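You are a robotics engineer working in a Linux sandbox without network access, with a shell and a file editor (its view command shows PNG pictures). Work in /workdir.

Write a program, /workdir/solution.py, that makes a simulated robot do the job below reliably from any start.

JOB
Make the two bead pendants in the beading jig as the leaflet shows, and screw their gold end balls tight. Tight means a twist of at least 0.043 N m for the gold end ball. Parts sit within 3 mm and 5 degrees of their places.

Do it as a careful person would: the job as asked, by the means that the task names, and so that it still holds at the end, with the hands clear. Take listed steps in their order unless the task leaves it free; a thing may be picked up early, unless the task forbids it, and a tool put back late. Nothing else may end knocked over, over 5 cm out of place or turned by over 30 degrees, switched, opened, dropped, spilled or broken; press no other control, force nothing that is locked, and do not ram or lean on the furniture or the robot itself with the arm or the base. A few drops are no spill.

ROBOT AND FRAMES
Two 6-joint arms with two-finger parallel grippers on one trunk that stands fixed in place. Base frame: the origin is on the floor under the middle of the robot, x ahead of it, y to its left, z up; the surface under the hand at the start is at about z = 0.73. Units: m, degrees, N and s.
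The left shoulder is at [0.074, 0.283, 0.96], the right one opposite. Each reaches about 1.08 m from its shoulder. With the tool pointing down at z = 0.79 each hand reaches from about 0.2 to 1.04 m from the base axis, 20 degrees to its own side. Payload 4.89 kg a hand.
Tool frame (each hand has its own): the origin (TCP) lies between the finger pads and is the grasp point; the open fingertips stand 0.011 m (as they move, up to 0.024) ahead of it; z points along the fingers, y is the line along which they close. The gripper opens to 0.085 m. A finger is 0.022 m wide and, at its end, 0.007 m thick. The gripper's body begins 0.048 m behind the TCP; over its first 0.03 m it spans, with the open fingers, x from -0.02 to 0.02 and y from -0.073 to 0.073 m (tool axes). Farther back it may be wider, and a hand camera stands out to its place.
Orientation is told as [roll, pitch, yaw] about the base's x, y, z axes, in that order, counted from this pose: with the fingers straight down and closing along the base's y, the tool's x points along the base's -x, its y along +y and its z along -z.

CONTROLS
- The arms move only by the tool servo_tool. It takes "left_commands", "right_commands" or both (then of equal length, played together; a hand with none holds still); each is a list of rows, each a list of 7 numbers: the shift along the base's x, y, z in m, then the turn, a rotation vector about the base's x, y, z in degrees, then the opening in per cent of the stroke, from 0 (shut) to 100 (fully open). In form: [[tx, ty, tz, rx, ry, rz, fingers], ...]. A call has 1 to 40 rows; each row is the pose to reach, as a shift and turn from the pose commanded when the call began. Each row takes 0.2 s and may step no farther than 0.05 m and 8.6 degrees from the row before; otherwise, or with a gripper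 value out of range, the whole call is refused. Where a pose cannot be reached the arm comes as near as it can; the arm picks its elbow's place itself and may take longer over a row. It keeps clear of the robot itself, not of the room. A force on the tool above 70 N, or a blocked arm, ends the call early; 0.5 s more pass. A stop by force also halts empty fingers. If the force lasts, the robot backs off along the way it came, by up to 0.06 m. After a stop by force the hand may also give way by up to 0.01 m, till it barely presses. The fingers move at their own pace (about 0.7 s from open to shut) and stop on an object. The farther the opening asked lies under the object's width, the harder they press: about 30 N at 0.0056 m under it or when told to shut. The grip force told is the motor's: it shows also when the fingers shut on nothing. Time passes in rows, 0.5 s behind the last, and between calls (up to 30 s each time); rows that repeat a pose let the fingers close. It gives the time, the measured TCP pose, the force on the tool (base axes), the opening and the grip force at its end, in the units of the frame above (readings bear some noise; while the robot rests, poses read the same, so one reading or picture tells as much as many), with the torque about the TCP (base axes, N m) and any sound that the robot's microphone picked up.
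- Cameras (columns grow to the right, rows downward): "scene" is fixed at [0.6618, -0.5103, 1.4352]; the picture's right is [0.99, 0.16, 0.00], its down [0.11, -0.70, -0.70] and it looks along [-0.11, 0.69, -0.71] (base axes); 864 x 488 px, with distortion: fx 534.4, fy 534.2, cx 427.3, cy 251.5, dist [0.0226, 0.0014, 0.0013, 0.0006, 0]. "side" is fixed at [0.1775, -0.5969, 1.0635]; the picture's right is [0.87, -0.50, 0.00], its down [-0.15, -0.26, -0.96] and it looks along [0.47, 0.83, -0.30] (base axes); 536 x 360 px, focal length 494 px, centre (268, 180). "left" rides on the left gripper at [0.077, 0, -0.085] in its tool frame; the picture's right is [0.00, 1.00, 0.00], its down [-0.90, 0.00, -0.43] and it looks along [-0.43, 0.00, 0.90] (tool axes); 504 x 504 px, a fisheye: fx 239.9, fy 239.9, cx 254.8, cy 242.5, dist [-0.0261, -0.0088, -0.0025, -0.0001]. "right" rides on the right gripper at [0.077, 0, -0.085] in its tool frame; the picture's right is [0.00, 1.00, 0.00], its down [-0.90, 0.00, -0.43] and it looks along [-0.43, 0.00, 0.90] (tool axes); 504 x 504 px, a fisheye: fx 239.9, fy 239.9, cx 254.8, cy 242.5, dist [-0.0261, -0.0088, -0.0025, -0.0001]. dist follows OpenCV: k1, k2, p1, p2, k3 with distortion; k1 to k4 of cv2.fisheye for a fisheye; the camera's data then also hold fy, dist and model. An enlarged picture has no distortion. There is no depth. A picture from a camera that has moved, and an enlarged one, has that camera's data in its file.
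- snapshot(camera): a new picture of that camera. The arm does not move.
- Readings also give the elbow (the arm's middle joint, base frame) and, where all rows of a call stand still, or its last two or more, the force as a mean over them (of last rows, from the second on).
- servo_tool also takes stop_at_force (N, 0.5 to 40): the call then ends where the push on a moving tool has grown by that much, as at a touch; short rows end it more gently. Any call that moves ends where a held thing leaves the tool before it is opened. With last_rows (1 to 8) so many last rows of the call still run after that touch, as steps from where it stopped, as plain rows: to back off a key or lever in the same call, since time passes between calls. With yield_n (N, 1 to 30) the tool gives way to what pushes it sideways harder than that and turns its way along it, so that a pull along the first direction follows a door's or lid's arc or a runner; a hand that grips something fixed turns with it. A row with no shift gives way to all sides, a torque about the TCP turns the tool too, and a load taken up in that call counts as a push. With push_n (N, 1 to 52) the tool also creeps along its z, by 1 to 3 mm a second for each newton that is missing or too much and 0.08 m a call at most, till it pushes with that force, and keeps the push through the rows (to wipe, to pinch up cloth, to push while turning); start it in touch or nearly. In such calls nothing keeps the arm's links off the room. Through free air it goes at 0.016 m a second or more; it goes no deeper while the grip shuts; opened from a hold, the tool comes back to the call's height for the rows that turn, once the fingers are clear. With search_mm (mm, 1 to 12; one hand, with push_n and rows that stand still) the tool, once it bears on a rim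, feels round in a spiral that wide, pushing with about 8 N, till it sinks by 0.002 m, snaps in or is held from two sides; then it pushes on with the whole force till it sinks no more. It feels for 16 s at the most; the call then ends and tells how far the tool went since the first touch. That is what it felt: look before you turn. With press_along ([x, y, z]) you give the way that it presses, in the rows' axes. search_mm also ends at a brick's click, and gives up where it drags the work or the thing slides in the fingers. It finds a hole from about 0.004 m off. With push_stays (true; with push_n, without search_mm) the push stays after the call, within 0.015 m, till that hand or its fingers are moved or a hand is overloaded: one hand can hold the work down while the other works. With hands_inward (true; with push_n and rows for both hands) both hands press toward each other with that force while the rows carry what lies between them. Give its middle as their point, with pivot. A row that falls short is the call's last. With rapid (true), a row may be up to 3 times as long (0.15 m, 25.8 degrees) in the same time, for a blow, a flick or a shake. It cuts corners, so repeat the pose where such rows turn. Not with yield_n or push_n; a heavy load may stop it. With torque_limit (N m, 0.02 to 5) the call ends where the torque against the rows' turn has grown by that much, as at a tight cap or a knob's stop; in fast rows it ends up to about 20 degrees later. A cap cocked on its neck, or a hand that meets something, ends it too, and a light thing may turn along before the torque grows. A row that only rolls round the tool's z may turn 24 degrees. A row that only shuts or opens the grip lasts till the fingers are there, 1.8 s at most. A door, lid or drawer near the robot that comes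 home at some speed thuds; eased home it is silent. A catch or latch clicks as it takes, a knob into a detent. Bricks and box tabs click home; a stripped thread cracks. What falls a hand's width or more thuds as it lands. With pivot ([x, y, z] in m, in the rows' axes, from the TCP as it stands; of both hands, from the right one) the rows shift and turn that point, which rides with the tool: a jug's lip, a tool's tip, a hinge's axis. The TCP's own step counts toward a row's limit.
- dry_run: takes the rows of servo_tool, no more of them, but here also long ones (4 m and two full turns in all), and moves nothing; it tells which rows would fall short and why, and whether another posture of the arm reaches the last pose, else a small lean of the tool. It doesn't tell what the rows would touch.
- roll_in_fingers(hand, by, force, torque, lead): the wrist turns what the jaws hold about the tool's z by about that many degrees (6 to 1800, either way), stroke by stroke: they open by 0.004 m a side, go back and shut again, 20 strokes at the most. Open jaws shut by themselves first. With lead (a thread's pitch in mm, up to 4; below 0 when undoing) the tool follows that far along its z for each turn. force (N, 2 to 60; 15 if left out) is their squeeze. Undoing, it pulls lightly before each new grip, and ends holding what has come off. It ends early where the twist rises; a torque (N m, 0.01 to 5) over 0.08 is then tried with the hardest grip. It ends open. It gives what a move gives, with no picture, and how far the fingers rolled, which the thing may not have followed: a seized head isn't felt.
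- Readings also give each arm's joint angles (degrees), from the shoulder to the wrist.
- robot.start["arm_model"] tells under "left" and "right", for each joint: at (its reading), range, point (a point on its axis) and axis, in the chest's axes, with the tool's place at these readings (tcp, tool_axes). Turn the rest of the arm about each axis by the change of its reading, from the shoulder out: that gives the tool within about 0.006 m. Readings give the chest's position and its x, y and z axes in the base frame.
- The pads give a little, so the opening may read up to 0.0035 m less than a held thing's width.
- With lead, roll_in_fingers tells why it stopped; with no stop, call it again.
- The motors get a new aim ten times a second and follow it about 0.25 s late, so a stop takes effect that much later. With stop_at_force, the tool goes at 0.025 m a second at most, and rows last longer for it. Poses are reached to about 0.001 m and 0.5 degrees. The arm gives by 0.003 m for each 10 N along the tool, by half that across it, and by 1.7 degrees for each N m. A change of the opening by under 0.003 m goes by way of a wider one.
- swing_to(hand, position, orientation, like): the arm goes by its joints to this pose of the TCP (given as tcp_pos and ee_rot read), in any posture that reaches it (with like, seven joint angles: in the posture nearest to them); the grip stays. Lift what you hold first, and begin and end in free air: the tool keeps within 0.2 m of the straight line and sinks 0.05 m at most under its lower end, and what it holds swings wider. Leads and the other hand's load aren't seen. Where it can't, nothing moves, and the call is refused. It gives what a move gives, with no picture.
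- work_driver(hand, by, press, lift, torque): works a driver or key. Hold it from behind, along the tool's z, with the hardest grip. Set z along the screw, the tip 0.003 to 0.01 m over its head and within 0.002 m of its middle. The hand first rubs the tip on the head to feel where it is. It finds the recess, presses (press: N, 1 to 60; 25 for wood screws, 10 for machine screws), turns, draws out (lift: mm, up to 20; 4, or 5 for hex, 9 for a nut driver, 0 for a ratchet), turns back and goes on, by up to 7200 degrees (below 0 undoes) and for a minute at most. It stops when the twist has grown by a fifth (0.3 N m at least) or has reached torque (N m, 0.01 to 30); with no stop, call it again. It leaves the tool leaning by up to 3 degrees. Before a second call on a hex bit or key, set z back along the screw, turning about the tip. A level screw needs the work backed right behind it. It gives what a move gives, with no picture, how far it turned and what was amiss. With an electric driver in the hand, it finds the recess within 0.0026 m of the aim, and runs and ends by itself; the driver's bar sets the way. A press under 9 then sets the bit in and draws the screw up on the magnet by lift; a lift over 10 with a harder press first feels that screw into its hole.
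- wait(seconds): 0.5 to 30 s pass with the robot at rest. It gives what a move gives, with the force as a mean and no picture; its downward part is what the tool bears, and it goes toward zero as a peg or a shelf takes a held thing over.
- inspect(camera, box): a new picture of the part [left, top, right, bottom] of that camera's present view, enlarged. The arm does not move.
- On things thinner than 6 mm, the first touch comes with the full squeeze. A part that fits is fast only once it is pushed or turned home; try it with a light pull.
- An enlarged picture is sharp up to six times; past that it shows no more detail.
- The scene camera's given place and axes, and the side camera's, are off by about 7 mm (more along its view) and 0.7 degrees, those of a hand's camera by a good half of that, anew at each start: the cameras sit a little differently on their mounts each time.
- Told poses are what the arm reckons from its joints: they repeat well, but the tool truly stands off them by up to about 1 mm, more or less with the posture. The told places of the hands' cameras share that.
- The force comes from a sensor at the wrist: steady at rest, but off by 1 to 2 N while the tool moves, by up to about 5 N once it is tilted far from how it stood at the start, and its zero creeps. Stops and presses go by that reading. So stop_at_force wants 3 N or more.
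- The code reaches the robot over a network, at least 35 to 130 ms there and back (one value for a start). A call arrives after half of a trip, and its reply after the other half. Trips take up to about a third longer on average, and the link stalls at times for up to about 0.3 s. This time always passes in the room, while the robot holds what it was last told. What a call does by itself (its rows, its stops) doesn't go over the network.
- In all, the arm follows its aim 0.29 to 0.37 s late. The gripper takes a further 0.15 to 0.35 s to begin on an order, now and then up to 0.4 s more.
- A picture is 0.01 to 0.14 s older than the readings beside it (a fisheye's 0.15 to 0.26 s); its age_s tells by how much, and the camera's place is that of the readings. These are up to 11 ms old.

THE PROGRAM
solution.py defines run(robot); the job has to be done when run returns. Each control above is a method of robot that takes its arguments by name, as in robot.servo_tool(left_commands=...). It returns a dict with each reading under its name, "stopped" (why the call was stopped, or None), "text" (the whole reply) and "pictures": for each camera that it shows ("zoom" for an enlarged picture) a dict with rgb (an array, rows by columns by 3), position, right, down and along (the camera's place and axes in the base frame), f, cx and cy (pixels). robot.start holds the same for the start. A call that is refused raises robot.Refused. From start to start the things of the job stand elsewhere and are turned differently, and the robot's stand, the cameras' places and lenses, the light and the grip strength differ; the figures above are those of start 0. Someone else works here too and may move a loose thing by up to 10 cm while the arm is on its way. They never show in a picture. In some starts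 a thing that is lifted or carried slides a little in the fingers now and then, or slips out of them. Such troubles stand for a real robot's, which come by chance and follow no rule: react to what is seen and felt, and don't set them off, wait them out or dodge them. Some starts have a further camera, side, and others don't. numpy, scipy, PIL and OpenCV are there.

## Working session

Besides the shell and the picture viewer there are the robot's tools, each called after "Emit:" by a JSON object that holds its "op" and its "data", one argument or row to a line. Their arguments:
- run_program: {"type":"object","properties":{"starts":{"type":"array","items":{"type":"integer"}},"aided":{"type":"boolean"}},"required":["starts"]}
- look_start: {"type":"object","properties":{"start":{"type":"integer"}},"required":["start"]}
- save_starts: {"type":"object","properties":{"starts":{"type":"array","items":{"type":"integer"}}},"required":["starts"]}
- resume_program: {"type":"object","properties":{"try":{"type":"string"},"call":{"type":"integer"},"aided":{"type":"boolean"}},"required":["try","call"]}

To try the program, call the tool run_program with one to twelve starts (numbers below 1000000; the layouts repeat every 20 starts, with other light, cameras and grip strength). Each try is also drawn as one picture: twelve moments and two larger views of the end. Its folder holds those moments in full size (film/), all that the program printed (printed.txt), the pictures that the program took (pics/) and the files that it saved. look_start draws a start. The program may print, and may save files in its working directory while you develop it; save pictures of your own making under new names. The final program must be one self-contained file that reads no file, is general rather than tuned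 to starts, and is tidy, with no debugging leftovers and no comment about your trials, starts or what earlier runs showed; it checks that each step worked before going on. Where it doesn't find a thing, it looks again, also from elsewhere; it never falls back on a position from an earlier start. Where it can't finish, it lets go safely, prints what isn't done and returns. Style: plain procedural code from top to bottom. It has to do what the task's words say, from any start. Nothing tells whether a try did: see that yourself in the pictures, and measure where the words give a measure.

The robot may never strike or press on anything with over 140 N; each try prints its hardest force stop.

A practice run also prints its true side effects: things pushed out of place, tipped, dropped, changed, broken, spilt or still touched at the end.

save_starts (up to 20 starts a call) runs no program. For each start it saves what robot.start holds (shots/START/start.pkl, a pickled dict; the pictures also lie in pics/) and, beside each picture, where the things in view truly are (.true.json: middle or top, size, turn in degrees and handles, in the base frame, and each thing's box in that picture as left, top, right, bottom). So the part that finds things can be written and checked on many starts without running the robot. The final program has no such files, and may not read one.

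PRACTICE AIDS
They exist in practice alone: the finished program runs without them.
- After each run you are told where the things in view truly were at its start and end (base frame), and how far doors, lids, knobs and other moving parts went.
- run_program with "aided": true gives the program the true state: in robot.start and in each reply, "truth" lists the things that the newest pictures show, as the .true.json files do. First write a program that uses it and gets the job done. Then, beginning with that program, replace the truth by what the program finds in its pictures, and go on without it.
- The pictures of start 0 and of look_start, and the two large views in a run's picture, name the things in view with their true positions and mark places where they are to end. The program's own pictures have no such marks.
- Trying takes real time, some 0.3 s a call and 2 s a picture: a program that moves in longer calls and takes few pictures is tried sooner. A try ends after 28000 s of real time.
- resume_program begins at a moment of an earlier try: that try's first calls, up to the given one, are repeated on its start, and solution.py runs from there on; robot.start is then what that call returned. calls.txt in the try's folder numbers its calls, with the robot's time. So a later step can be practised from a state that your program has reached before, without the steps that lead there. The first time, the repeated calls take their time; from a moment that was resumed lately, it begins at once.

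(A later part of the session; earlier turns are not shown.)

Emit:
{"op": "run_program", "data": {
  "starts": [57,72,73,82,83,84,85,86,87,88,89,90]
}}

```text
start 57: the program ran to its end; ended at 348 s after 525 calls; force stops 0; side effects: none; picture: runs/034_start57/film.png
truly, at the start (base frame, m): pendant bar middle [0.732, 0.299, 0.783], turned -95.0 degrees; silver spacer bead middle [0.587, -0.057, 0.735], turned -34.0 degrees; teal barrel bead middle [0.596, 0.301, 0.737], turned -154.0 degrees; cream round bead middle [0.581, 0.059, 0.739], turned -142.0 degrees; teal barrel bead middle [0.492, 0.258, 0.737], turned 158.0 degrees; silver spacer bead middle [0.488, -0.008, 0.735], turned -43.0 degrees; pendant bar middle [0.728, 0.251, 0.783], turned -95.0 degrees; black drum bead middle [0.7, 0.019, 0.736], turned -7.0 degrees; orange round bead middle [0.599, 0.356, 0.738], turned 128.0 degrees; red melon bead middle [0.672, 0.376, 0.739], turned 173.0 degrees; blue barrel bead middle [0.644, 0.062, 0.739], turned -148.0 degrees; gold end ball middle [0.552, 0.329, 0.737], turned -54.0 degrees; gold end ball middle [0.713, 0.092, 0.737], turned 31.0 degrees; copper sheet middle [0.568, -0.183, 0.747], turned -90.0 degrees; guide plate middle [0.668, -0.183, 0.751], turned -90.0 degrees; plate rest middle [0.618, -0.183, 0.738], turned -90.0 degrees
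truly, at the end (base frame, m): pendant bar middle [0.638, 0.232, 0.79], turned -90.0 degrees; silver spacer bead middle [0.587, -0.057, 0.735], turned -34.0 degrees; teal barrel bead middle [0.596, 0.301, 0.737], turned -154.0 degrees; cream round bead middle [0.581, 0.059, 0.739], turned -142.0 degrees; teal barrel bead middle [0.492, 0.258, 0.737], turned 158.0 degrees; silver spacer bead middle [0.488, -0.008, 0.735], turned -43.0 degrees; pendant bar middle [0.638, 0.161, 0.79], turned -90.0 degrees; black drum bead middle [0.7, 0.019, 0.736], turned -7.0 degrees; orange round bead middle [0.599, 0.356, 0.738], turned 128.0 degrees; red melon bead middle [0.672, 0.376, 0.739], turned 173.0 degrees; blue barrel bead middle [0.644, 0.062, 0.739], turned -148.0 degrees; gold end ball middle [0.552, 0.329, 0.737], turned -54.0 degrees; gold end ball middle [0.713, 0.092, 0.737], turned 31.0 degrees; brass thumb nut middle [0.543, -0.362, 0.738], turned -90.0 degrees; purple barrel bead middle [0.543, 0.269, 0.737], turned -90.0 degrees; sixteen millimetre punch middle [0.604, -0.559, 0.765], turned -90.0 degrees
Stopped: no pendant bar was found that could be picked up. Not done: pendant bar (right), silver bead (left), black bead (right), teal bead (left), orange bead (right), cream bead (left), red bead (right), teal bead (left), blue bead (right), silver bead (left), gold end ball (left), gold end ball (right).

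start 72: the program ran to its end; ended at 692 s after 452 calls; force stops 0; side effects: none; picture: runs/034_start72/film.png
truly, at the start (base frame, m): pendant bar middle [0.589, 0.283, 0.783], turned -117.0 degrees; silver spacer bead middle [0.739, 0.095, 0.735], turned 127.0 degrees; teal barrel bead middle [0.52, 0.089, 0.737], turned 173.0 degrees; cream round bead middle [0.692, -0.085, 0.739], turned 60.0 degrees; teal barrel bead middle [0.473, 0.303, 0.737], turned 138.0 degrees; silver spacer bead middle [0.546, 0.052, 0.735], turned -51.0 degrees; pendant bar middle [0.567, 0.241, 0.783], turned -117.0 degrees; black drum bead middle [0.557, -0.177, 0.736], turned -92.0 degrees; orange round bead middle [0.493, 0.262, 0.738], turned 27.0 degrees; red melon bead middle [0.708, 0.143, 0.739], turned -77.0 degrees; blue barrel bead middle [0.527, -0.069, 0.739], turned 106.0 degrees; gold end ball middle [0.444, 0.072, 0.737], turned -38.0 degrees; gold end ball middle [0.481, 0.063, 0.737], turned -61.0 degrees; bead pattern card middle [0.745, 0.46, 0.856], turned -96.0 degrees; findings block middle [0.578, 0.262, 0.741], turned -117.0 degrees; green round bead middle [0.613, -0.099, 0.738], turned -90.0 degrees
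truly, at the end (base frame, m): pendant bar middle [0.638, 0.06, 0.79], turned -94.0 degrees; silver spacer bead middle [0.638, 0.132, 0.824], turned 122.0 degrees; teal barrel bead middle [0.638, 0.132, 0.78], turned 169.0 degrees; cream round bead middle [0.638, 0.132, 0.796], turned 66.0 degrees; teal barrel bead middle [0.638, 0.132, 0.812], turned 133.0 degrees; silver spacer bead middle [0.638, 0.133, 0.768], turned -35.0 degrees; pendant bar middle [0.638, 0.132, 0.79], turned -94.0 degrees; black drum bead middle [0.638, 0.06, 0.769], turned -96.0 degrees; orange round bead middle [0.637, 0.06, 0.784], turned 74.0 degrees; red melon bead middle [0.638, 0.06, 0.801], turned -83.0 degrees; blue barrel bead middle [0.638, 0.06, 0.82], turned 103.0 degrees; gold end ball middle [0.638, 0.132, 0.837], turned -42.0 degrees; gold end ball middle [0.638, 0.06, 0.837], turned -69.0 degrees; brass thumb nut middle [0.543, -0.463, 0.738], turned -90.0 degrees; findings block middle [0.578, 0.262, 0.741], turned -117.0 degrees; copper sheet middle [0.568, -0.283, 0.747], turned -90.0 degrees
Both pendants are made and their end balls are tight.

start 73: the program ran to its end; ended at 672 s after 433 calls; force stops 0; side effects: none; picture: runs/034_start73/film.png
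truly, at the start (base frame, m): pendant bar middle [0.628, 0.287, 0.783], turned -65.0 degrees; silver spacer bead middle [0.461, 0.051, 0.735], turned -32.0 degrees; teal barrel bead middle [0.513, 0.116, 0.737], turned 4.0 degrees; cream round bead middle [0.416, -0.129, 0.739], turned 179.0 degrees; teal barrel bead middle [0.533, 0.365, 0.737], turned -113.0 degrees; silver spacer bead middle [0.58, -0.038, 0.735], turned 107.0 degrees; pendant bar middle [0.649, 0.244, 0.783], turned -65.0 degrees; black drum bead middle [0.566, 0.053, 0.736], turned -73.0 degrees; orange round bead middle [0.483, 0.17, 0.738], turned 117.0 degrees; red melon bead middle [0.374, 0.199, 0.739], turned 63.0 degrees; blue barrel bead middle [0.507, 0.053, 0.739], turned 80.0 degrees; gold end ball middle [0.554, 0.283, 0.737], turned -15.0 degrees; gold end ball middle [0.479, 0.091, 0.737], turned 143.0 degrees; green round bead middle [0.613, -0.099, 0.738], turned -90.0 degrees; findings block middle [0.639, 0.266, 0.741], turned -65.0 degrees; bead pattern card middle [0.783, 0.45, 0.856], turned -76.0 degrees
truly, at the end (base frame, m): pendant bar middle [0.638, 0.133, 0.79], turned -94.0 degrees; silver spacer bead middle [0.638, 0.132, 0.768], turned -56.0 degrees; teal barrel bead middle [0.638, 0.132, 0.78], turned 0.0 degrees; cream round bead middle [0.639, 0.132, 0.796], turned 175.0 degrees; teal barrel bead middle [0.638, 0.132, 0.812], turned -116.0 degrees; silver spacer bead middle [0.638, 0.132, 0.824], turned 106.0 degrees; pendant bar middle [0.638, 0.061, 0.79], turned -94.0 degrees; black drum bead middle [0.638, 0.061, 0.769], turned -47.0 degrees; orange round bead middle [0.638, 0.061, 0.784], turned 112.0 degrees; red melon bead middle [0.638, 0.061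, 0.801], turned 61.0 degrees; blue barrel bead middle [0.638, 0.061, 0.82], turned 85.0 degrees; gold end ball middle [0.638, 0.133, 0.837], turned -20.0 degrees; gold end ball middle [0.638, 0.061, 0.837], turned 145.0 degrees; brass thumb nut middle [0.543, -0.463, 0.738], turned -90.0 degrees; copper sheet middle [0.568, -0.283, 0.747], turned -90.0 degrees; findings block middle [0.639, 0.266, 0.741], turned -65.0 degrees
Both pendants are made and their end balls are tight.

start 82: the program ran to its end; ended at 712 s after 437 calls; force stops 0; side effects: none; picture: runs/034_start82/film.png
truly, at the start (base frame, m): pendant bar middle [0.776, 0.302, 0.783], turned -82.0 degrees; silver spacer bead middle [0.489, -0.085, 0.735], turned -52.0 degrees; teal barrel bead middle [0.72, 0.38, 0.737], turned 96.0 degrees; cream round bead middle [0.636, -0.044, 0.739], turned 50.0 degrees; teal barrel bead middle [0.633, 0.347, 0.737], turned 31.0 degrees; silver spacer bead middle [0.576, 0.014, 0.735], turned -19.0 degrees; pendant bar middle [0.783, 0.255, 0.783], turned -82.0 degrees; black drum bead middle [0.651, 0.247, 0.736], turned 138.0 degrees; orange round bead middle [0.821, 0.139, 0.738], turned -120.0 degrees; red melon bead middle [0.704, 0.267, 0.739], turned -91.0 degrees; blue barrel bead middle [0.752, -0.021, 0.739], turned -138.0 degrees; gold end ball middle [0.806, 0.058, 0.737], turned -77.0 degrees; gold end ball middle [0.632, 0.107, 0.737], turned -93.0 degrees; green round bead middle [0.713, -0.099, 0.738], turned -90.0 degrees; copper sheet middle [0.668, -0.283, 0.747], turned -90.0 degrees; plate rest middle [0.718, -0.283, 0.738], turned -90.0 degrees
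truly, at the end (base frame, m): pendant bar middle [0.738, 0.132, 0.79], turned -94.0 degrees; silver spacer bead middle [0.738, 0.132, 0.824], turned -56.0 degrees; teal barrel bead middle [0.738, 0.132, 0.812], turned 89.0 degrees; cream round bead middle [0.739, 0.132, 0.796], turned 47.0 degrees; teal barrel bead middle [0.738, 0.132, 0.78], turned 27.0 degrees; silver spacer bead middle [0.738, 0.132, 0.768], turned -28.0 degrees; pendant bar middle [0.738, 0.06, 0.79], turned -94.0 degrees; black drum bead middle [0.738, 0.06, 0.769], turned 159.0 degrees; orange round bead middle [0.738, 0.061, 0.784], turned -94.0 degrees; red melon bead middle [0.738, 0.06, 0.801], turned -95.0 degrees; blue barrel bead middle [0.738, 0.06, 0.82], turned -92.0 degrees; gold end ball middle [0.738, 0.132, 0.837], turned -113.0 degrees; gold end ball middle [0.738, 0.06, 0.837], turned -115.0 degrees; brass thumb nut middle [0.643, -0.463, 0.738], turned -90.0 degrees; copper sheet middle [0.668, -0.283, 0.747], turned -90.0 degrees; purple barrel bead middle [0.643, 0.168, 0.737], turned -90.0 degrees
Both pendants are made and their end balls are tight.

start 83: the program ran to its end; ended at 698 s after 464 calls; force stops 0; side effects: none; picture: runs/034_start83/film.png
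truly, at the start (base frame, m): pendant bar middle [0.558, 0.267, 0.783], turned -55.0 degrees; silver spacer bead middle [0.572, 0.093, 0.735], turned -90.0 degrees; teal barrel bead middle [0.737, 0.329, 0.737], turned -88.0 degrees; cream round bead middle [0.726, 0.188, 0.739], turned 136.0 degrees; teal barrel bead middle [0.58, 0.015, 0.737], turned -141.0 degrees; silver spacer bead middle [0.531, -0.046, 0.735], turned -142.0 degrees; pendant bar middle [0.585, 0.228, 0.783], turned -55.0 degrees; black drum bead middle [0.547, -0.105, 0.736], turned -28.0 degrees; orange round bead middle [0.481, 0.239, 0.738], turned -25.0 degrees; red melon bead middle [0.719, 0.113, 0.739], turned -22.0 degrees; blue barrel bead middle [0.439, -0.067, 0.739], turned 159.0 degrees; gold end ball middle [0.511, 0.045, 0.737], turned 112.0 degrees; gold end ball middle [0.691, -0.011, 0.737], turned -127.0 degrees; findings block middle [0.571, 0.247, 0.741], turned -55.0 degrees; green round bead middle [0.613, -0.099, 0.738], turned -90.0 degrees; bead pattern card middle [0.809, 0.474, 0.856], turned -74.0 degrees
truly, at the end (base frame, m): pendant bar middle [0.638, 0.132, 0.79], turned -94.0 degrees; silver spacer bead middle [0.638, 0.133, 0.824], turned -115.0 degrees; teal barrel bead middle [0.638, 0.133, 0.78], turned -93.0 degrees; cream round bead middle [0.638, 0.132, 0.796], turned 131.0 degrees; teal barrel bead middle [0.637, 0.132, 0.812], turned -148.0 degrees; silver spacer bead middle [0.638, 0.132, 0.768], turned -147.0 degrees; pendant bar middle [0.638, 0.06, 0.79], turned -94.0 degrees; black drum bead middle [0.638, 0.06, 0.769], turned -28.0 degrees; orange round bead middle [0.638, 0.061, 0.784], turned -26.0 degrees; red melon bead middle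 [0.638, 0.06, 0.801], turned 19.0 degrees; blue barrel bead middle [0.638, 0.06, 0.82], turned 154.0 degrees; gold end ball middle [0.638, 0.06, 0.837], turned 108.0 degrees; gold end ball middle [0.638, 0.132, 0.837], turned -118.0 degrees; brass thumb nut middle [0.543, -0.463, 0.738], turned -90.0 degrees; findings block middle [0.571, 0.247, 0.741], turned -55.0 degrees; copper sheet middle [0.568, -0.283, 0.747], turned -90.0 degrees
Both pendants are made and their end balls are tight.

start 84: the program ran to its end; ended at 719 s after 447 calls; force stops 0; side effects: none; picture: runs/034_start84/film.png
truly, at the start (base frame, m): pendant bar middle [0.686, 0.28, 0.783], turned -104.0 degrees; silver spacer bead middle [0.691, -0.133, 0.735], turned 105.0 degrees; teal barrel bead middle [0.509, 0.262, 0.737], turned -111.0 degrees; cream round bead middle [0.727, 0.008, 0.739], turned -117.0 degrees; teal barrel bead middle [0.633, 0.39, 0.737], turned -64.0 degrees; silver spacer bead middle [0.713, 0.059, 0.735], turned 8.0 degrees; pendant bar middle [0.674, 0.233, 0.783], turned -104.0 degrees; black drum bead middle [0.585, -0.173, 0.736], turned 162.0 degrees; orange round bead middle [0.449, 0.208, 0.738], turned -2.0 degrees; red melon bead middle [0.707, 0.173, 0.739], turned -91.0 degrees; blue barrel bead middle [0.547, 0.208, 0.739], turned 16.0 degrees; gold end ball middle [0.522, 0.339, 0.737], turned 110.0 degrees; gold end ball middle [0.675, -0.03, 0.737], turned -131.0 degrees; bead pattern card middle [0.791, 0.482, 0.856], turned -86.0 degrees; green round bead middle [0.613, -0.099, 0.738], turned -90.0 degrees; guide plate middle [0.668, -0.283, 0.751], turned -90.0 degrees
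truly, at the end (base frame, m): pendant bar middle [0.638, 0.132, 0.79], turned -94.0 degrees; silver spacer bead middle [0.638, 0.132, 0.768], turned 103.0 degrees; teal barrel bead middle [0.639, 0.132, 0.812], turned -116.0 degrees; cream round bead middle [0.639, 0.132, 0.796], turned -120.0 degrees; teal barrel bead middle [0.639, 0.132, 0.78], turned -69.0 degrees; silver spacer bead middle [0.639, 0.132, 0.824], turned -26.0 degrees; pendant bar middle [0.638, 0.06, 0.79], turned -94.0 degrees; black drum bead middle [0.638, 0.06, 0.769], turned 158.0 degrees; orange round bead middle [0.638, 0.06, 0.784], turned -6.0 degrees; red melon bead middle [0.638, 0.06, 0.801], turned -74.0 degrees; blue barrel bead middle [0.638, 0.06, 0.82], turned -37.0 degrees; gold end ball middle [0.638, 0.132, 0.837], turned 112.0 degrees; gold end ball middle [0.638, 0.06, 0.837], turned -136.0 degrees; brass thumb nut middle [0.543, -0.463, 0.738], turned -90.0 degrees; copper sheet middle [0.568, -0.283, 0.747], turned -90.0 degrees; purple barrel bead middle [0.543, 0.168, 0.737], turned -90.0 degrees
Both pendants are made and their end balls are tight.

start 85: the program ran to its end; ended at 688 s after 430 calls; force stops 0; side effects: none; picture: runs/034_start85/film.png
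truly, at the start (base frame, m): pendant bar middle [0.573, 0.404, 0.783], turned -98.0 degrees; silver spacer bead middle [0.68, 0.045, 0.735], turned 80.0 degrees; teal barrel bead middle [0.687, 0.417, 0.737], turned -41.0 degrees; cream round bead middle [0.736, 0.191, 0.739], turned -19.0 degrees; teal barrel bead middle [0.463, 0.417, 0.737], turned -141.0 degrees; silver spacer bead middle [0.757, -0.038, 0.735], turned -1.0 degrees; pendant bar middle [0.566, 0.356, 0.783], turned -98.0 degrees; black drum bead middle [0.656, -0.038, 0.736], turned -60.0 degrees; orange round bead middle [0.5, 0.139, 0.738], turned -41.0 degrees; red melon bead middle [0.462, 0.301, 0.739], turned 19.0 degrees; blue barrel bead middle [0.722, 0.063, 0.739], turned -23.0 degrees; gold end ball middle [0.559, 0.137, 0.737], turned -156.0 degrees; gold end ball middle [0.462, 0.168, 0.737], turned -101.0 degrees; green round bead middle [0.613, 0.001, 0.738], turned -90.0 degrees; copper sheet middle [0.568, -0.183, 0.747], turned -90.0 degrees; guide plate middle [0.668, -0.183, 0.751], turned -90.0 degrees
truly, at the end (base frame, m): pendant bar middle [0.638, 0.232, 0.79], turned -94.0 degrees; silver spacer bead middle [0.638, 0.232, 0.824], turned 55.0 degrees; teal barrel bead middle [0.638, 0.232, 0.812], turned -45.0 degrees; cream round bead middle [0.639, 0.232, 0.796], turned -64.0 degrees; teal barrel bead middle [0.639, 0.232, 0.78], turned -146.0 degrees; silver spacer bead middle [0.638, 0.232, 0.768], turned -15.0 degrees; pendant bar middle [0.638, 0.16, 0.79], turned -94.0 degrees; black drum bead middle [0.638, 0.16, 0.769], turned -67.0 degrees; orange round bead middle [0.638, 0.16, 0.784], turned -45.0 degrees; red melon bead middle [0.638, 0.16, 0.801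], turned 16.0 degrees; blue barrel bead middle [0.638, 0.16, 0.82], turned -27.0 degrees; gold end ball middle [0.638, 0.232, 0.837], turned -160.0 degrees; gold end ball middle [0.638, 0.16, 0.837], turned -100.0 degrees; findings block middle [0.569, 0.38, 0.741], turned -98.0 degrees; brass thumb nut middle [0.543, -0.363, 0.738], turned -90.0 degrees; purple barrel bead middle [0.543, 0.268, 0.737], turned -90.0 degrees
Both pendants are made and their end balls are tight.

start 86: the program ran to its end; ended at 746 s after 460 calls; force stops 0; side effects: none; picture: runs/034_start86/film.png
truly, at the start (base frame, m): pendant bar middle [0.635, 0.299, 0.783], turned -96.0 degrees; silver spacer bead middle [0.573, -0.08, 0.735], turned -166.0 degrees; teal barrel bead middle [0.613, 0.353, 0.737], turned -35.0 degrees; cream round bead middle [0.485, -0.039, 0.739], turned 162.0 degrees; teal barrel bead middle [0.491, 0.275, 0.737], turned 27.0 degrees; silver spacer bead middle [0.484, -0.145, 0.735], turned -78.0 degrees; pendant bar middle [0.63, 0.252, 0.783], turned -96.0 degrees; black drum bead middle [0.384, -0.055, 0.736], turned -34.0 degrees; orange round bead middle [0.518, 0.223, 0.738], turned -143.0 degrees; red melon bead middle [0.618, 0.412, 0.739], turned 70.0 degrees; blue barrel bead middle [0.542, -0.148, 0.739], turned 105.0 degrees; gold end ball middle [0.563, 0.102, 0.737], turned -136.0 degrees; gold end ball middle [0.682, -0.051, 0.737], turned -112.0 degrees; green round bead middle [0.613, -0.099, 0.738], turned -90.0 degrees; findings block middle [0.632, 0.276, 0.741], turned -96.0 degrees; purple barrel bead middle [0.543, 0.168, 0.737], turned -90.0 degrees
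truly, at the end (base frame, m): pendant bar middle [0.638, 0.133, 0.79], turned -94.0 degrees; silver spacer bead middle [0.638, 0.132, 0.824], turned -169.0 degrees; teal barrel bead middle [0.638, 0.133, 0.78], turned 21.0 degrees; cream round bead middle [0.638, 0.133, 0.796], turned 157.0 degrees; teal barrel bead middle [0.638, 0.133, 0.812], turned 21.0 degrees; silver spacer bead middle [0.638, 0.133, 0.768], turned -121.0 degrees; pendant bar middle [0.638, 0.06, 0.79], turned -94.0 degrees; black drum bead middle [0.638, 0.06, 0.769], turned -38.0 degrees; orange round bead middle [0.638, 0.061, 0.784], turned -147.0 degrees; red melon bead middle [0.638, 0.06, 0.801], turned 66.0 degrees; blue barrel bead middle [0.639, 0.06, 0.82], turned 103.0 degrees; gold end ball middle [0.638, 0.06, 0.837], turned -140.0 degrees; gold end ball middle [0.638, 0.133, 0.837], turned -110.0 degrees; brass thumb nut middle [0.543, -0.463, 0.738], turned -90.0 degrees; copper sheet middle [0.568, -0.283, 0.747], turned -90.0 degrees; findings block middle [0.632, 0.276, 0.741], turned -96.0 degrees
Both pendants are made and their end balls are tight.

start 87: the program ran to its end; ended at 678 s after 439 calls; force stops 0; side effects: none; picture: runs/034_start87/film.png
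truly, at the start (base frame, m): pendant bar middle [0.609, 0.322, 0.783], turned -53.0 degrees; silver spacer bead middle [0.53, 0.037, 0.735], turned 94.0 degrees; teal barrel bead middle [0.558, 0.216, 0.737], turned 93.0 degrees; cream round bead middle [0.581, -0.038, 0.739], turned -165.0 degrees; teal barrel bead middle [0.524, 0.12, 0.737], turned 84.0 degrees; silver spacer bead middle [0.427, 0.021, 0.735], turned -119.0 degrees; pendant bar middle [0.638, 0.283, 0.783], turned -53.0 degrees; black drum bead middle [0.451, -0.11, 0.736], turned -62.0 degrees; orange round bead middle [0.627, 0.216, 0.738], turned -156.0 degrees; red melon bead middle [0.715, 0.026, 0.739], turned -160.0 degrees; blue barrel bead middle [0.742, -0.175, 0.739], turned 21.0 degrees; gold end ball middle [0.577, 0.037, 0.737], turned -77.0 degrees; gold end ball middle [0.568, 0.107, 0.737], turned -14.0 degrees; findings block middle [0.624, 0.302, 0.741], turned -53.0 degrees; green round bead middle [0.613, -0.099, 0.738], turned -90.0 degrees; bead pattern card middle [0.878, 0.454, 0.856], turned -82.0 degrees
truly, at the end (base frame, m): pendant bar middle [0.638, 0.132, 0.79], turned -93.0 degrees; silver spacer bead middle [0.638, 0.132, 0.824], turned 95.0 degrees; teal barrel bead middle [0.638, 0.132, 0.812], turned 93.0 degrees; cream round bead middle [0.638, 0.133, 0.796], turned -163.0 degrees; teal barrel bead middle [0.638, 0.132, 0.78], turned 84.0 degrees; silver spacer bead middle [0.638, 0.132, 0.768], turned -112.0 degrees; pendant bar middle [0.638, 0.06, 0.79], turned -94.0 degrees; black drum bead middle [0.638, 0.06, 0.769], turned -72.0 degrees; orange round bead middle [0.638, 0.06, 0.784], turned 153.0 degrees; red melon bead middle [0.637, 0.061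, 0.801], turned -173.0 degrees; blue barrel bead middle [0.637, 0.06, 0.82], turned 17.0 degrees; gold end ball middle [0.638, 0.132, 0.837], turned -57.0 degrees; gold end ball middle [0.638, 0.06, 0.837], turned -9.0 degrees; brass thumb nut middle [0.543, -0.463, 0.738], turned -90.0 degrees; findings block middle [0.624, 0.302, 0.741], turned -53.0 degrees; copper sheet middle [0.568, -0.283, 0.747], turned -90.0 degrees
Both pendants are made and their end balls are tight.

start 88: the program ran to its end; ended at 683 s after 429 calls; force stops 0; side effects: none; picture: runs/034_start88/film.png
truly, at the start (base frame, m): pendant bar middle [0.668, 0.317, 0.783], turned -118.0 degrees; silver spacer bead middle [0.561, 0.121, 0.735], turned -156.0 degrees; teal barrel bead middle [0.433, 0.13, 0.737], turned -107.0 degrees; cream round bead middle [0.678, -0.175, 0.739], turned 41.0 degrees; teal barrel bead middle [0.484, 0.171, 0.737], turned -96.0 degrees; silver spacer bead middle [0.657, -0.067, 0.735], turned 139.0 degrees; pendant bar middle [0.645, 0.275, 0.783], turned -118.0 degrees; black drum bead middle [0.501, -0.14, 0.736], turned 148.0 degrees; orange round bead middle [0.592, -0.046, 0.738], turned 165.0 degrees; red melon bead middle [0.761, 0.315, 0.739], turned 112.0 degrees; blue barrel bead middle [0.742, -0.103, 0.739], turned 98.0 degrees; gold end ball middle [0.586, 0.198, 0.737], turned -122.0 degrees; gold end ball middle [0.717, -0.061, 0.737], turned -40.0 degrees; guide plate middle [0.668, -0.283, 0.751], turned -90.0 degrees; copper sheet middle [0.568, -0.283, 0.747], turned -90.0 degrees; green round bead middle [0.613, -0.099, 0.738], turned -90.0 degrees
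truly, at the end (base frame, m): pendant bar middle [0.638, 0.132, 0.79], turned -94.0 degrees; silver spacer bead middle [0.639, 0.132, 0.768], turned -160.0 degrees; teal barrel bead middle [0.639, 0.132, 0.78], turned -118.0 degrees; cream round bead middle [0.638, 0.132, 0.796], turned 37.0 degrees; teal barrel bead middle [0.637, 0.132, 0.812], turned -100.0 degrees; silver spacer bead middle [0.638, 0.132, 0.824], turned 135.0 degrees; pendant bar middle [0.638, 0.06, 0.79], turned -94.0 degrees; black drum bead middle [0.638, 0.06, 0.769], turned 144.0 degrees; orange round bead middle [0.638, 0.061, 0.784], turned 150.0 degrees; red melon bead middle [0.638, 0.06, 0.801], turned 108.0 degrees; blue barrel bead middle [0.638, 0.06, 0.82], turned 105.0 degrees; gold end ball middle [0.638, 0.06, 0.837], turned -116.0 degrees; gold end ball middle [0.638, 0.132, 0.837], turned -44.0 degrees; brass thumb nut middle [0.543, -0.463, 0.738], turned -90.0 degrees; copper sheet middle [0.568, -0.283, 0.747], turned -90.0 degrees; findings block middle [0.656, 0.296, 0.741], turned -118.0 degrees
Both pendants are made and their end balls are tight.

start 89: the program ran to its end; ended at 683 s after 438 calls; force stops 0; side effects: none; picture: runs/034_start89/film.png
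truly, at the start (base frame, m): pendant bar middle [0.661, 0.293, 0.783], turned -101.0 degrees; silver spacer bead middle [0.684, -0.172, 0.735], turned 71.0 degrees; teal barrel bead middle [0.604, 0.372, 0.737], turned 172.0 degrees; cream round bead middle [0.542, -0.043, 0.739], turned -96.0 degrees; teal barrel bead middle [0.515, 0.094, 0.737], turned -58.0 degrees; silver spacer bead middle [0.727, 0.017, 0.735], turned 179.0 degrees; pendant bar middle [0.652, 0.246, 0.783], turned -101.0 degrees; black drum bead middle [0.648, -0.079, 0.736], turned 169.0 degrees; orange round bead middle [0.592, 0.289, 0.738], turned -62.0 degrees; red melon bead middle [0.705, 0.138, 0.739], turned 106.0 degrees; blue barrel bead middle [0.378, 0.111, 0.739], turned 156.0 degrees; gold end ball middle [0.728, 0.22, 0.737], turned 77.0 degrees; gold end ball middle [0.647, -0.022, 0.737], turned -128.0 degrees; green round bead middle [0.613, -0.099, 0.738], turned -90.0 degrees; copper sheet middle [0.568, -0.283, 0.747], turned -90.0 degrees; guide plate middle [0.668, -0.283, 0.751], turned -90.0 degrees
truly, at the end (base frame, m): pendant bar middle [0.638, 0.132, 0.79], turned -94.0 degrees; silver spacer bead middle [0.638, 0.132, 0.768], turned 66.0 degrees; teal barrel bead middle [0.638, 0.132, 0.812], turned 167.0 degrees; cream round bead middle [0.638, 0.132, 0.796], turned -101.0 degrees; teal barrel bead middle [0.638, 0.132, 0.78], turned -74.0 degrees; silver spacer bead middle [0.638, 0.132, 0.824], turned 175.0 degrees; pendant bar middle [0.638, 0.06, 0.79], turned -94.0 degrees; black drum bead middle [0.638, 0.06, 0.769], turned 163.0 degrees; orange round bead middle [0.639, 0.06, 0.784], turned -67.0 degrees; red melon bead middle [0.638, 0.06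, 0.801], turned 103.0 degrees; blue barrel bead middle [0.637, 0.06, 0.82], turned 158.0 degrees; gold end ball middle [0.638, 0.06, 0.837], turned 74.0 degrees; gold end ball middle [0.638, 0.132, 0.837], turned -100.0 degrees; brass thumb nut middle [0.543, -0.463, 0.738], turned -90.0 degrees; copper sheet middle [0.568, -0.283, 0.747], turned -90.0 degrees; purple barrel bead middle [0.543, 0.168, 0.737], turned -90.0 degrees
Both pendants are made and their end balls are tight.

start 90: the program ran to its end; ended at 692 s after 430 calls; force stops 0; side effects: none; picture: runs/034_start90/film.png
truly, at the start (base frame, m): pendant bar middle [0.715, 0.286, 0.783], turned -86.0 degrees; silver spacer bead middle [0.704, 0.132, 0.735], turned 110.0 degrees; teal barrel bead middle [0.528, 0.21, 0.737], turned -73.0 degrees; cream round bead middle [0.545, -0.015, 0.739], turned 114.0 degrees; teal barrel bead middle [0.59, 0.26, 0.737], turned -173.0 degrees; silver spacer bead middle [0.676, -0.021, 0.735], turned 7.0 degrees; pendant bar middle [0.719, 0.238, 0.783], turned -86.0 degrees; black drum bead middle [0.629, 0.205, 0.736], turned -146.0 degrees; orange round bead middle [0.47, 0.192, 0.738], turned -95.0 degrees; red melon bead middle [0.47, 0.273, 0.739], turned -73.0 degrees; blue barrel bead middle [0.538, 0.071, 0.739], turned -148.0 degrees; gold end ball middle [0.63, 0.274, 0.737], turned -2.0 degrees; gold end ball middle [0.478, 0.018, 0.737], turned 124.0 degrees; green round bead middle [0.613, -0.099, 0.738], turned -90.0 degrees; guide plate middle [0.668, -0.283, 0.751], turned -90.0 degrees; copper sheet middle [0.568, -0.283, 0.747], turned -90.0 degrees
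truly, at the end (base frame, m): pendant bar middle [0.638, 0.133, 0.79], turned -94.0 degrees; silver spacer bead middle [0.638, 0.133, 0.768], turned 107.0 degrees; teal barrel bead middle [0.638, 0.133, 0.812], turned -48.0 degrees; cream round bead middle [0.638, 0.132, 0.796], turned 109.0 degrees; teal barrel bead middle [0.638, 0.133, 0.78], turned -177.0 degrees; silver spacer bead middle [0.638, 0.133, 0.824], turned 20.0 degrees; pendant bar middle [0.638, 0.06, 0.79], turned -94.0 degrees; black drum bead middle [0.637, 0.06, 0.769], turned 140.0 degrees; orange round bead middle [0.637, 0.061, 0.784], turned -86.0 degrees; red melon bead middle [0.637, 0.061, 0.801], turned -76.0 degrees; blue barrel bead middle [0.638, 0.06, 0.82], turned -153.0 degrees; gold end ball middle [0.638, 0.133, 0.837], turned -1.0 degrees; gold end ball middle [0.638, 0.06, 0.837], turned 119.0 degrees; brass thumb nut middle [0.543, -0.463, 0.738], turned -90.0 degrees; copper sheet middle [0.568, -0.283, 0.747], turned -90.0 degrees; purple barrel bead middle [0.543, 0.168, 0.737], turned -90.0 degrees
Both pendants are made and their end balls are tight.
```

```bash
cd /workdir; for r in runs/034_*; do echo $r; awk '{printf "%s", ($4=="servo_tool"?"m":($4=="inspect"?"i":($4=="snapshot"?"S":"w")))}' $r/calls.txt | sed 's/wwww/w/g' | cut -c56-400 | sed 's/mimiSi*mmimmmimmimmmmm/B/g'; done; python3 - <<'E'
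import glob,os,cv2,json,numpy as np
run='034_start57'
calls=[l.split() for l in open(f'runs/{run}/calls.txt')]
files=sorted([f for f in glob.glob(f'runs/{run}/pics/*.png') if not os.path.basename(f).startswith('000_')],key=lambda f:int(os.path.basename(f).split('_')[0]))
pc=[c for c in calls if c[3] in('snapshot','inspect')]
S=[(int(c[0]),c[1],f) for c,f in zip(pc,files) if 58<int(c[0])<108]
ims=[]
for n,t,f in S[:18]:
    im=cv2.resize(cv2.imread(f),(260,260))
    cv2.putText(im,'%d %s'%(n,t),(5,250),0,0.6,(0,0,255),2); ims.append(im)
while len(ims)%6: ims.append(0*ims[0])
cv2.imwrite('tmp/v.png',np.vstack([np.hstack(ims[j:j+6]) for j in range(0,len(ims),6)]))
E
```

```text
runs/034_start57
imSimimmmimmimmimmmmmimimmmimmimmimmmmmimSiiiimimSmSmSmSiiiiiiiiiiiimSiiiiiiiimSiimSimSiiiiiiiiiiiiiiiiiiiiiiiiiiiiimSiiiiiiiiiiiiiiiiiiiiimSiiiiiiiiiiiiiiiiiiiiiiiimSiiiiiiiiiiiiiiiiiiiiiiiiiiiiimSiiiiiiiiiiimSiiiiiiiiiiiiimSiiiiiiiiiiiiiiiiiiiiiiiiiimSiiiiiiiiiiiiiiiiiiiiiiiiiiiimSiiiiiiiiiiiiiiiiiiiiiiimSiiiiiiiiiiiiiiiiiimSiiiiiiiiiiiiiiii
runs/034_start72
iiimSiiiiimimmmimmimmimmmmmimimmmimmimmimmmmBBBBBmimiSmmimSiiiiimiSiiimmimmmimmimmmmmBBBBmmmmmmmmmmmmmmmmmmmmmmmmmmmmwmmwmwmwmwmBmmmmmmmmmmmmmmmmmmmm
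runs/034_start73
iiimSiiiiimimmmimmimmimmmmmimimmmimmimmimmmmBBBBBBBBBBmmmmmmmmmmmmmmmmmmmmmmmmmmmmwmmwmwmwmBmmmmmmmmmmmmmmmmmmmmmmmmmmmmwmmwmwmwmwmwm
runs/034_start82
imSimimmmimmimmimmmmmimimmmimmimmimmmmBBmimiSimmimSiiiiiimiSmmimmmimmimmmmmBBBBBBBmmmmmmmmmmmmmmmmmmmmmmmmmmmmwmmwmwmwmBmmmmmmmmmmmmmmmmmmmmmmmmmmmmwmmw
runs/034_start83
iiiiiimSiiiiimimmmimmimmimmmmmimimmmimmimmimmmmBBBBBBmimiSiimmimSiiiiiimiSmmimmmimmimmmmmBBBmmmmmmmmmmmmmmmmmmmmmmmmmmmmwmmwmwmwmwmwmBmmmmmmmmmmm
runs/034_start84
imSmimmmimmimmimmmmmimimmmimmimmimmmmBBBBBBBBBBmmmmmmmmmmmmmmmmmmmmmmmmmmmmwmmwmwmwmwmBmmmmmmmmmmmmmmmmmmmmmmmmmmmmwmmwmwmwmwmwmwmwm
runs/034_start85
imSimimmmimmimmimmmmmimimmmimmimmimmmmBBBBBBBBBBmmmmmmmmmmmmmmmmmmmmmmmmmmmmwmmwmwmwmwmwmwmwmBmmmmmmmmmmmmmmmmmmmmmmmmmmmmwmmwmwmmim
runs/034_start86
iimSimimmmimmimmimmmmmimimmmimmimmimmmmmimiSmmimmmmmSiiimiSmmimmmimmimmmmmBBBBBBBBBmmmmmmmmmmmmmmmmmmmmmmmmmmmmwmmwmwmBmmmmmmmmmmmmmmmmmmmmmmmmmmmmwmmwmwmw
runs/034_start87
iiiimSiiiimimmmimmimmimmmmimmmmimmmmmimimmmimmimmimmmmBBBBBBBmimmiSmmimmmimmimmmmmmimmiSmmimmmimmimmmmmBmmmmmmmmmmmmmmmmmmmmmmmmmmmmwmmwmwmwmwmBmmmmmmmmmmmmmmmmmmmmmmm
runs/034_start88
iiimSiimimmmimmimmimmmmmimimmmimmimmimmmmBBBBBBBBBBmmmmmmmmmmmmmmmmmmmmmmmmmmmmwmmwmwmwmwmBmmmmmmmmmmmmmmmmmmmmmmmmmmmmwmmwmwmwmm
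runs/034_start89
imSimimmmimmimmimmmmmimimmmimmimmimmmmBBBBBBBmimiSmmimSiiiimiSmmimmmimmimmmmmBBmmmmmmmmmmmmmmmmmmmmmmmmmmmmwmmwmwmwmwmwmwmBmmmmmmmmmmmmmmmmmmmmmmmmmmmmwm
runs/034_start90
iimSmimmmimmimmimmmmmimimmmimmimmimmmmBBBmimiSmmimSiimiSmmimmmimmimmmmmBBBBBBmmmmmmmmmmmmmmmmmmmmmmmmmmmmwmmwmwmwmBmmmmmmmmmmmmmmmmmmmmmmmmmmmmwmmwmwmwmwm
```

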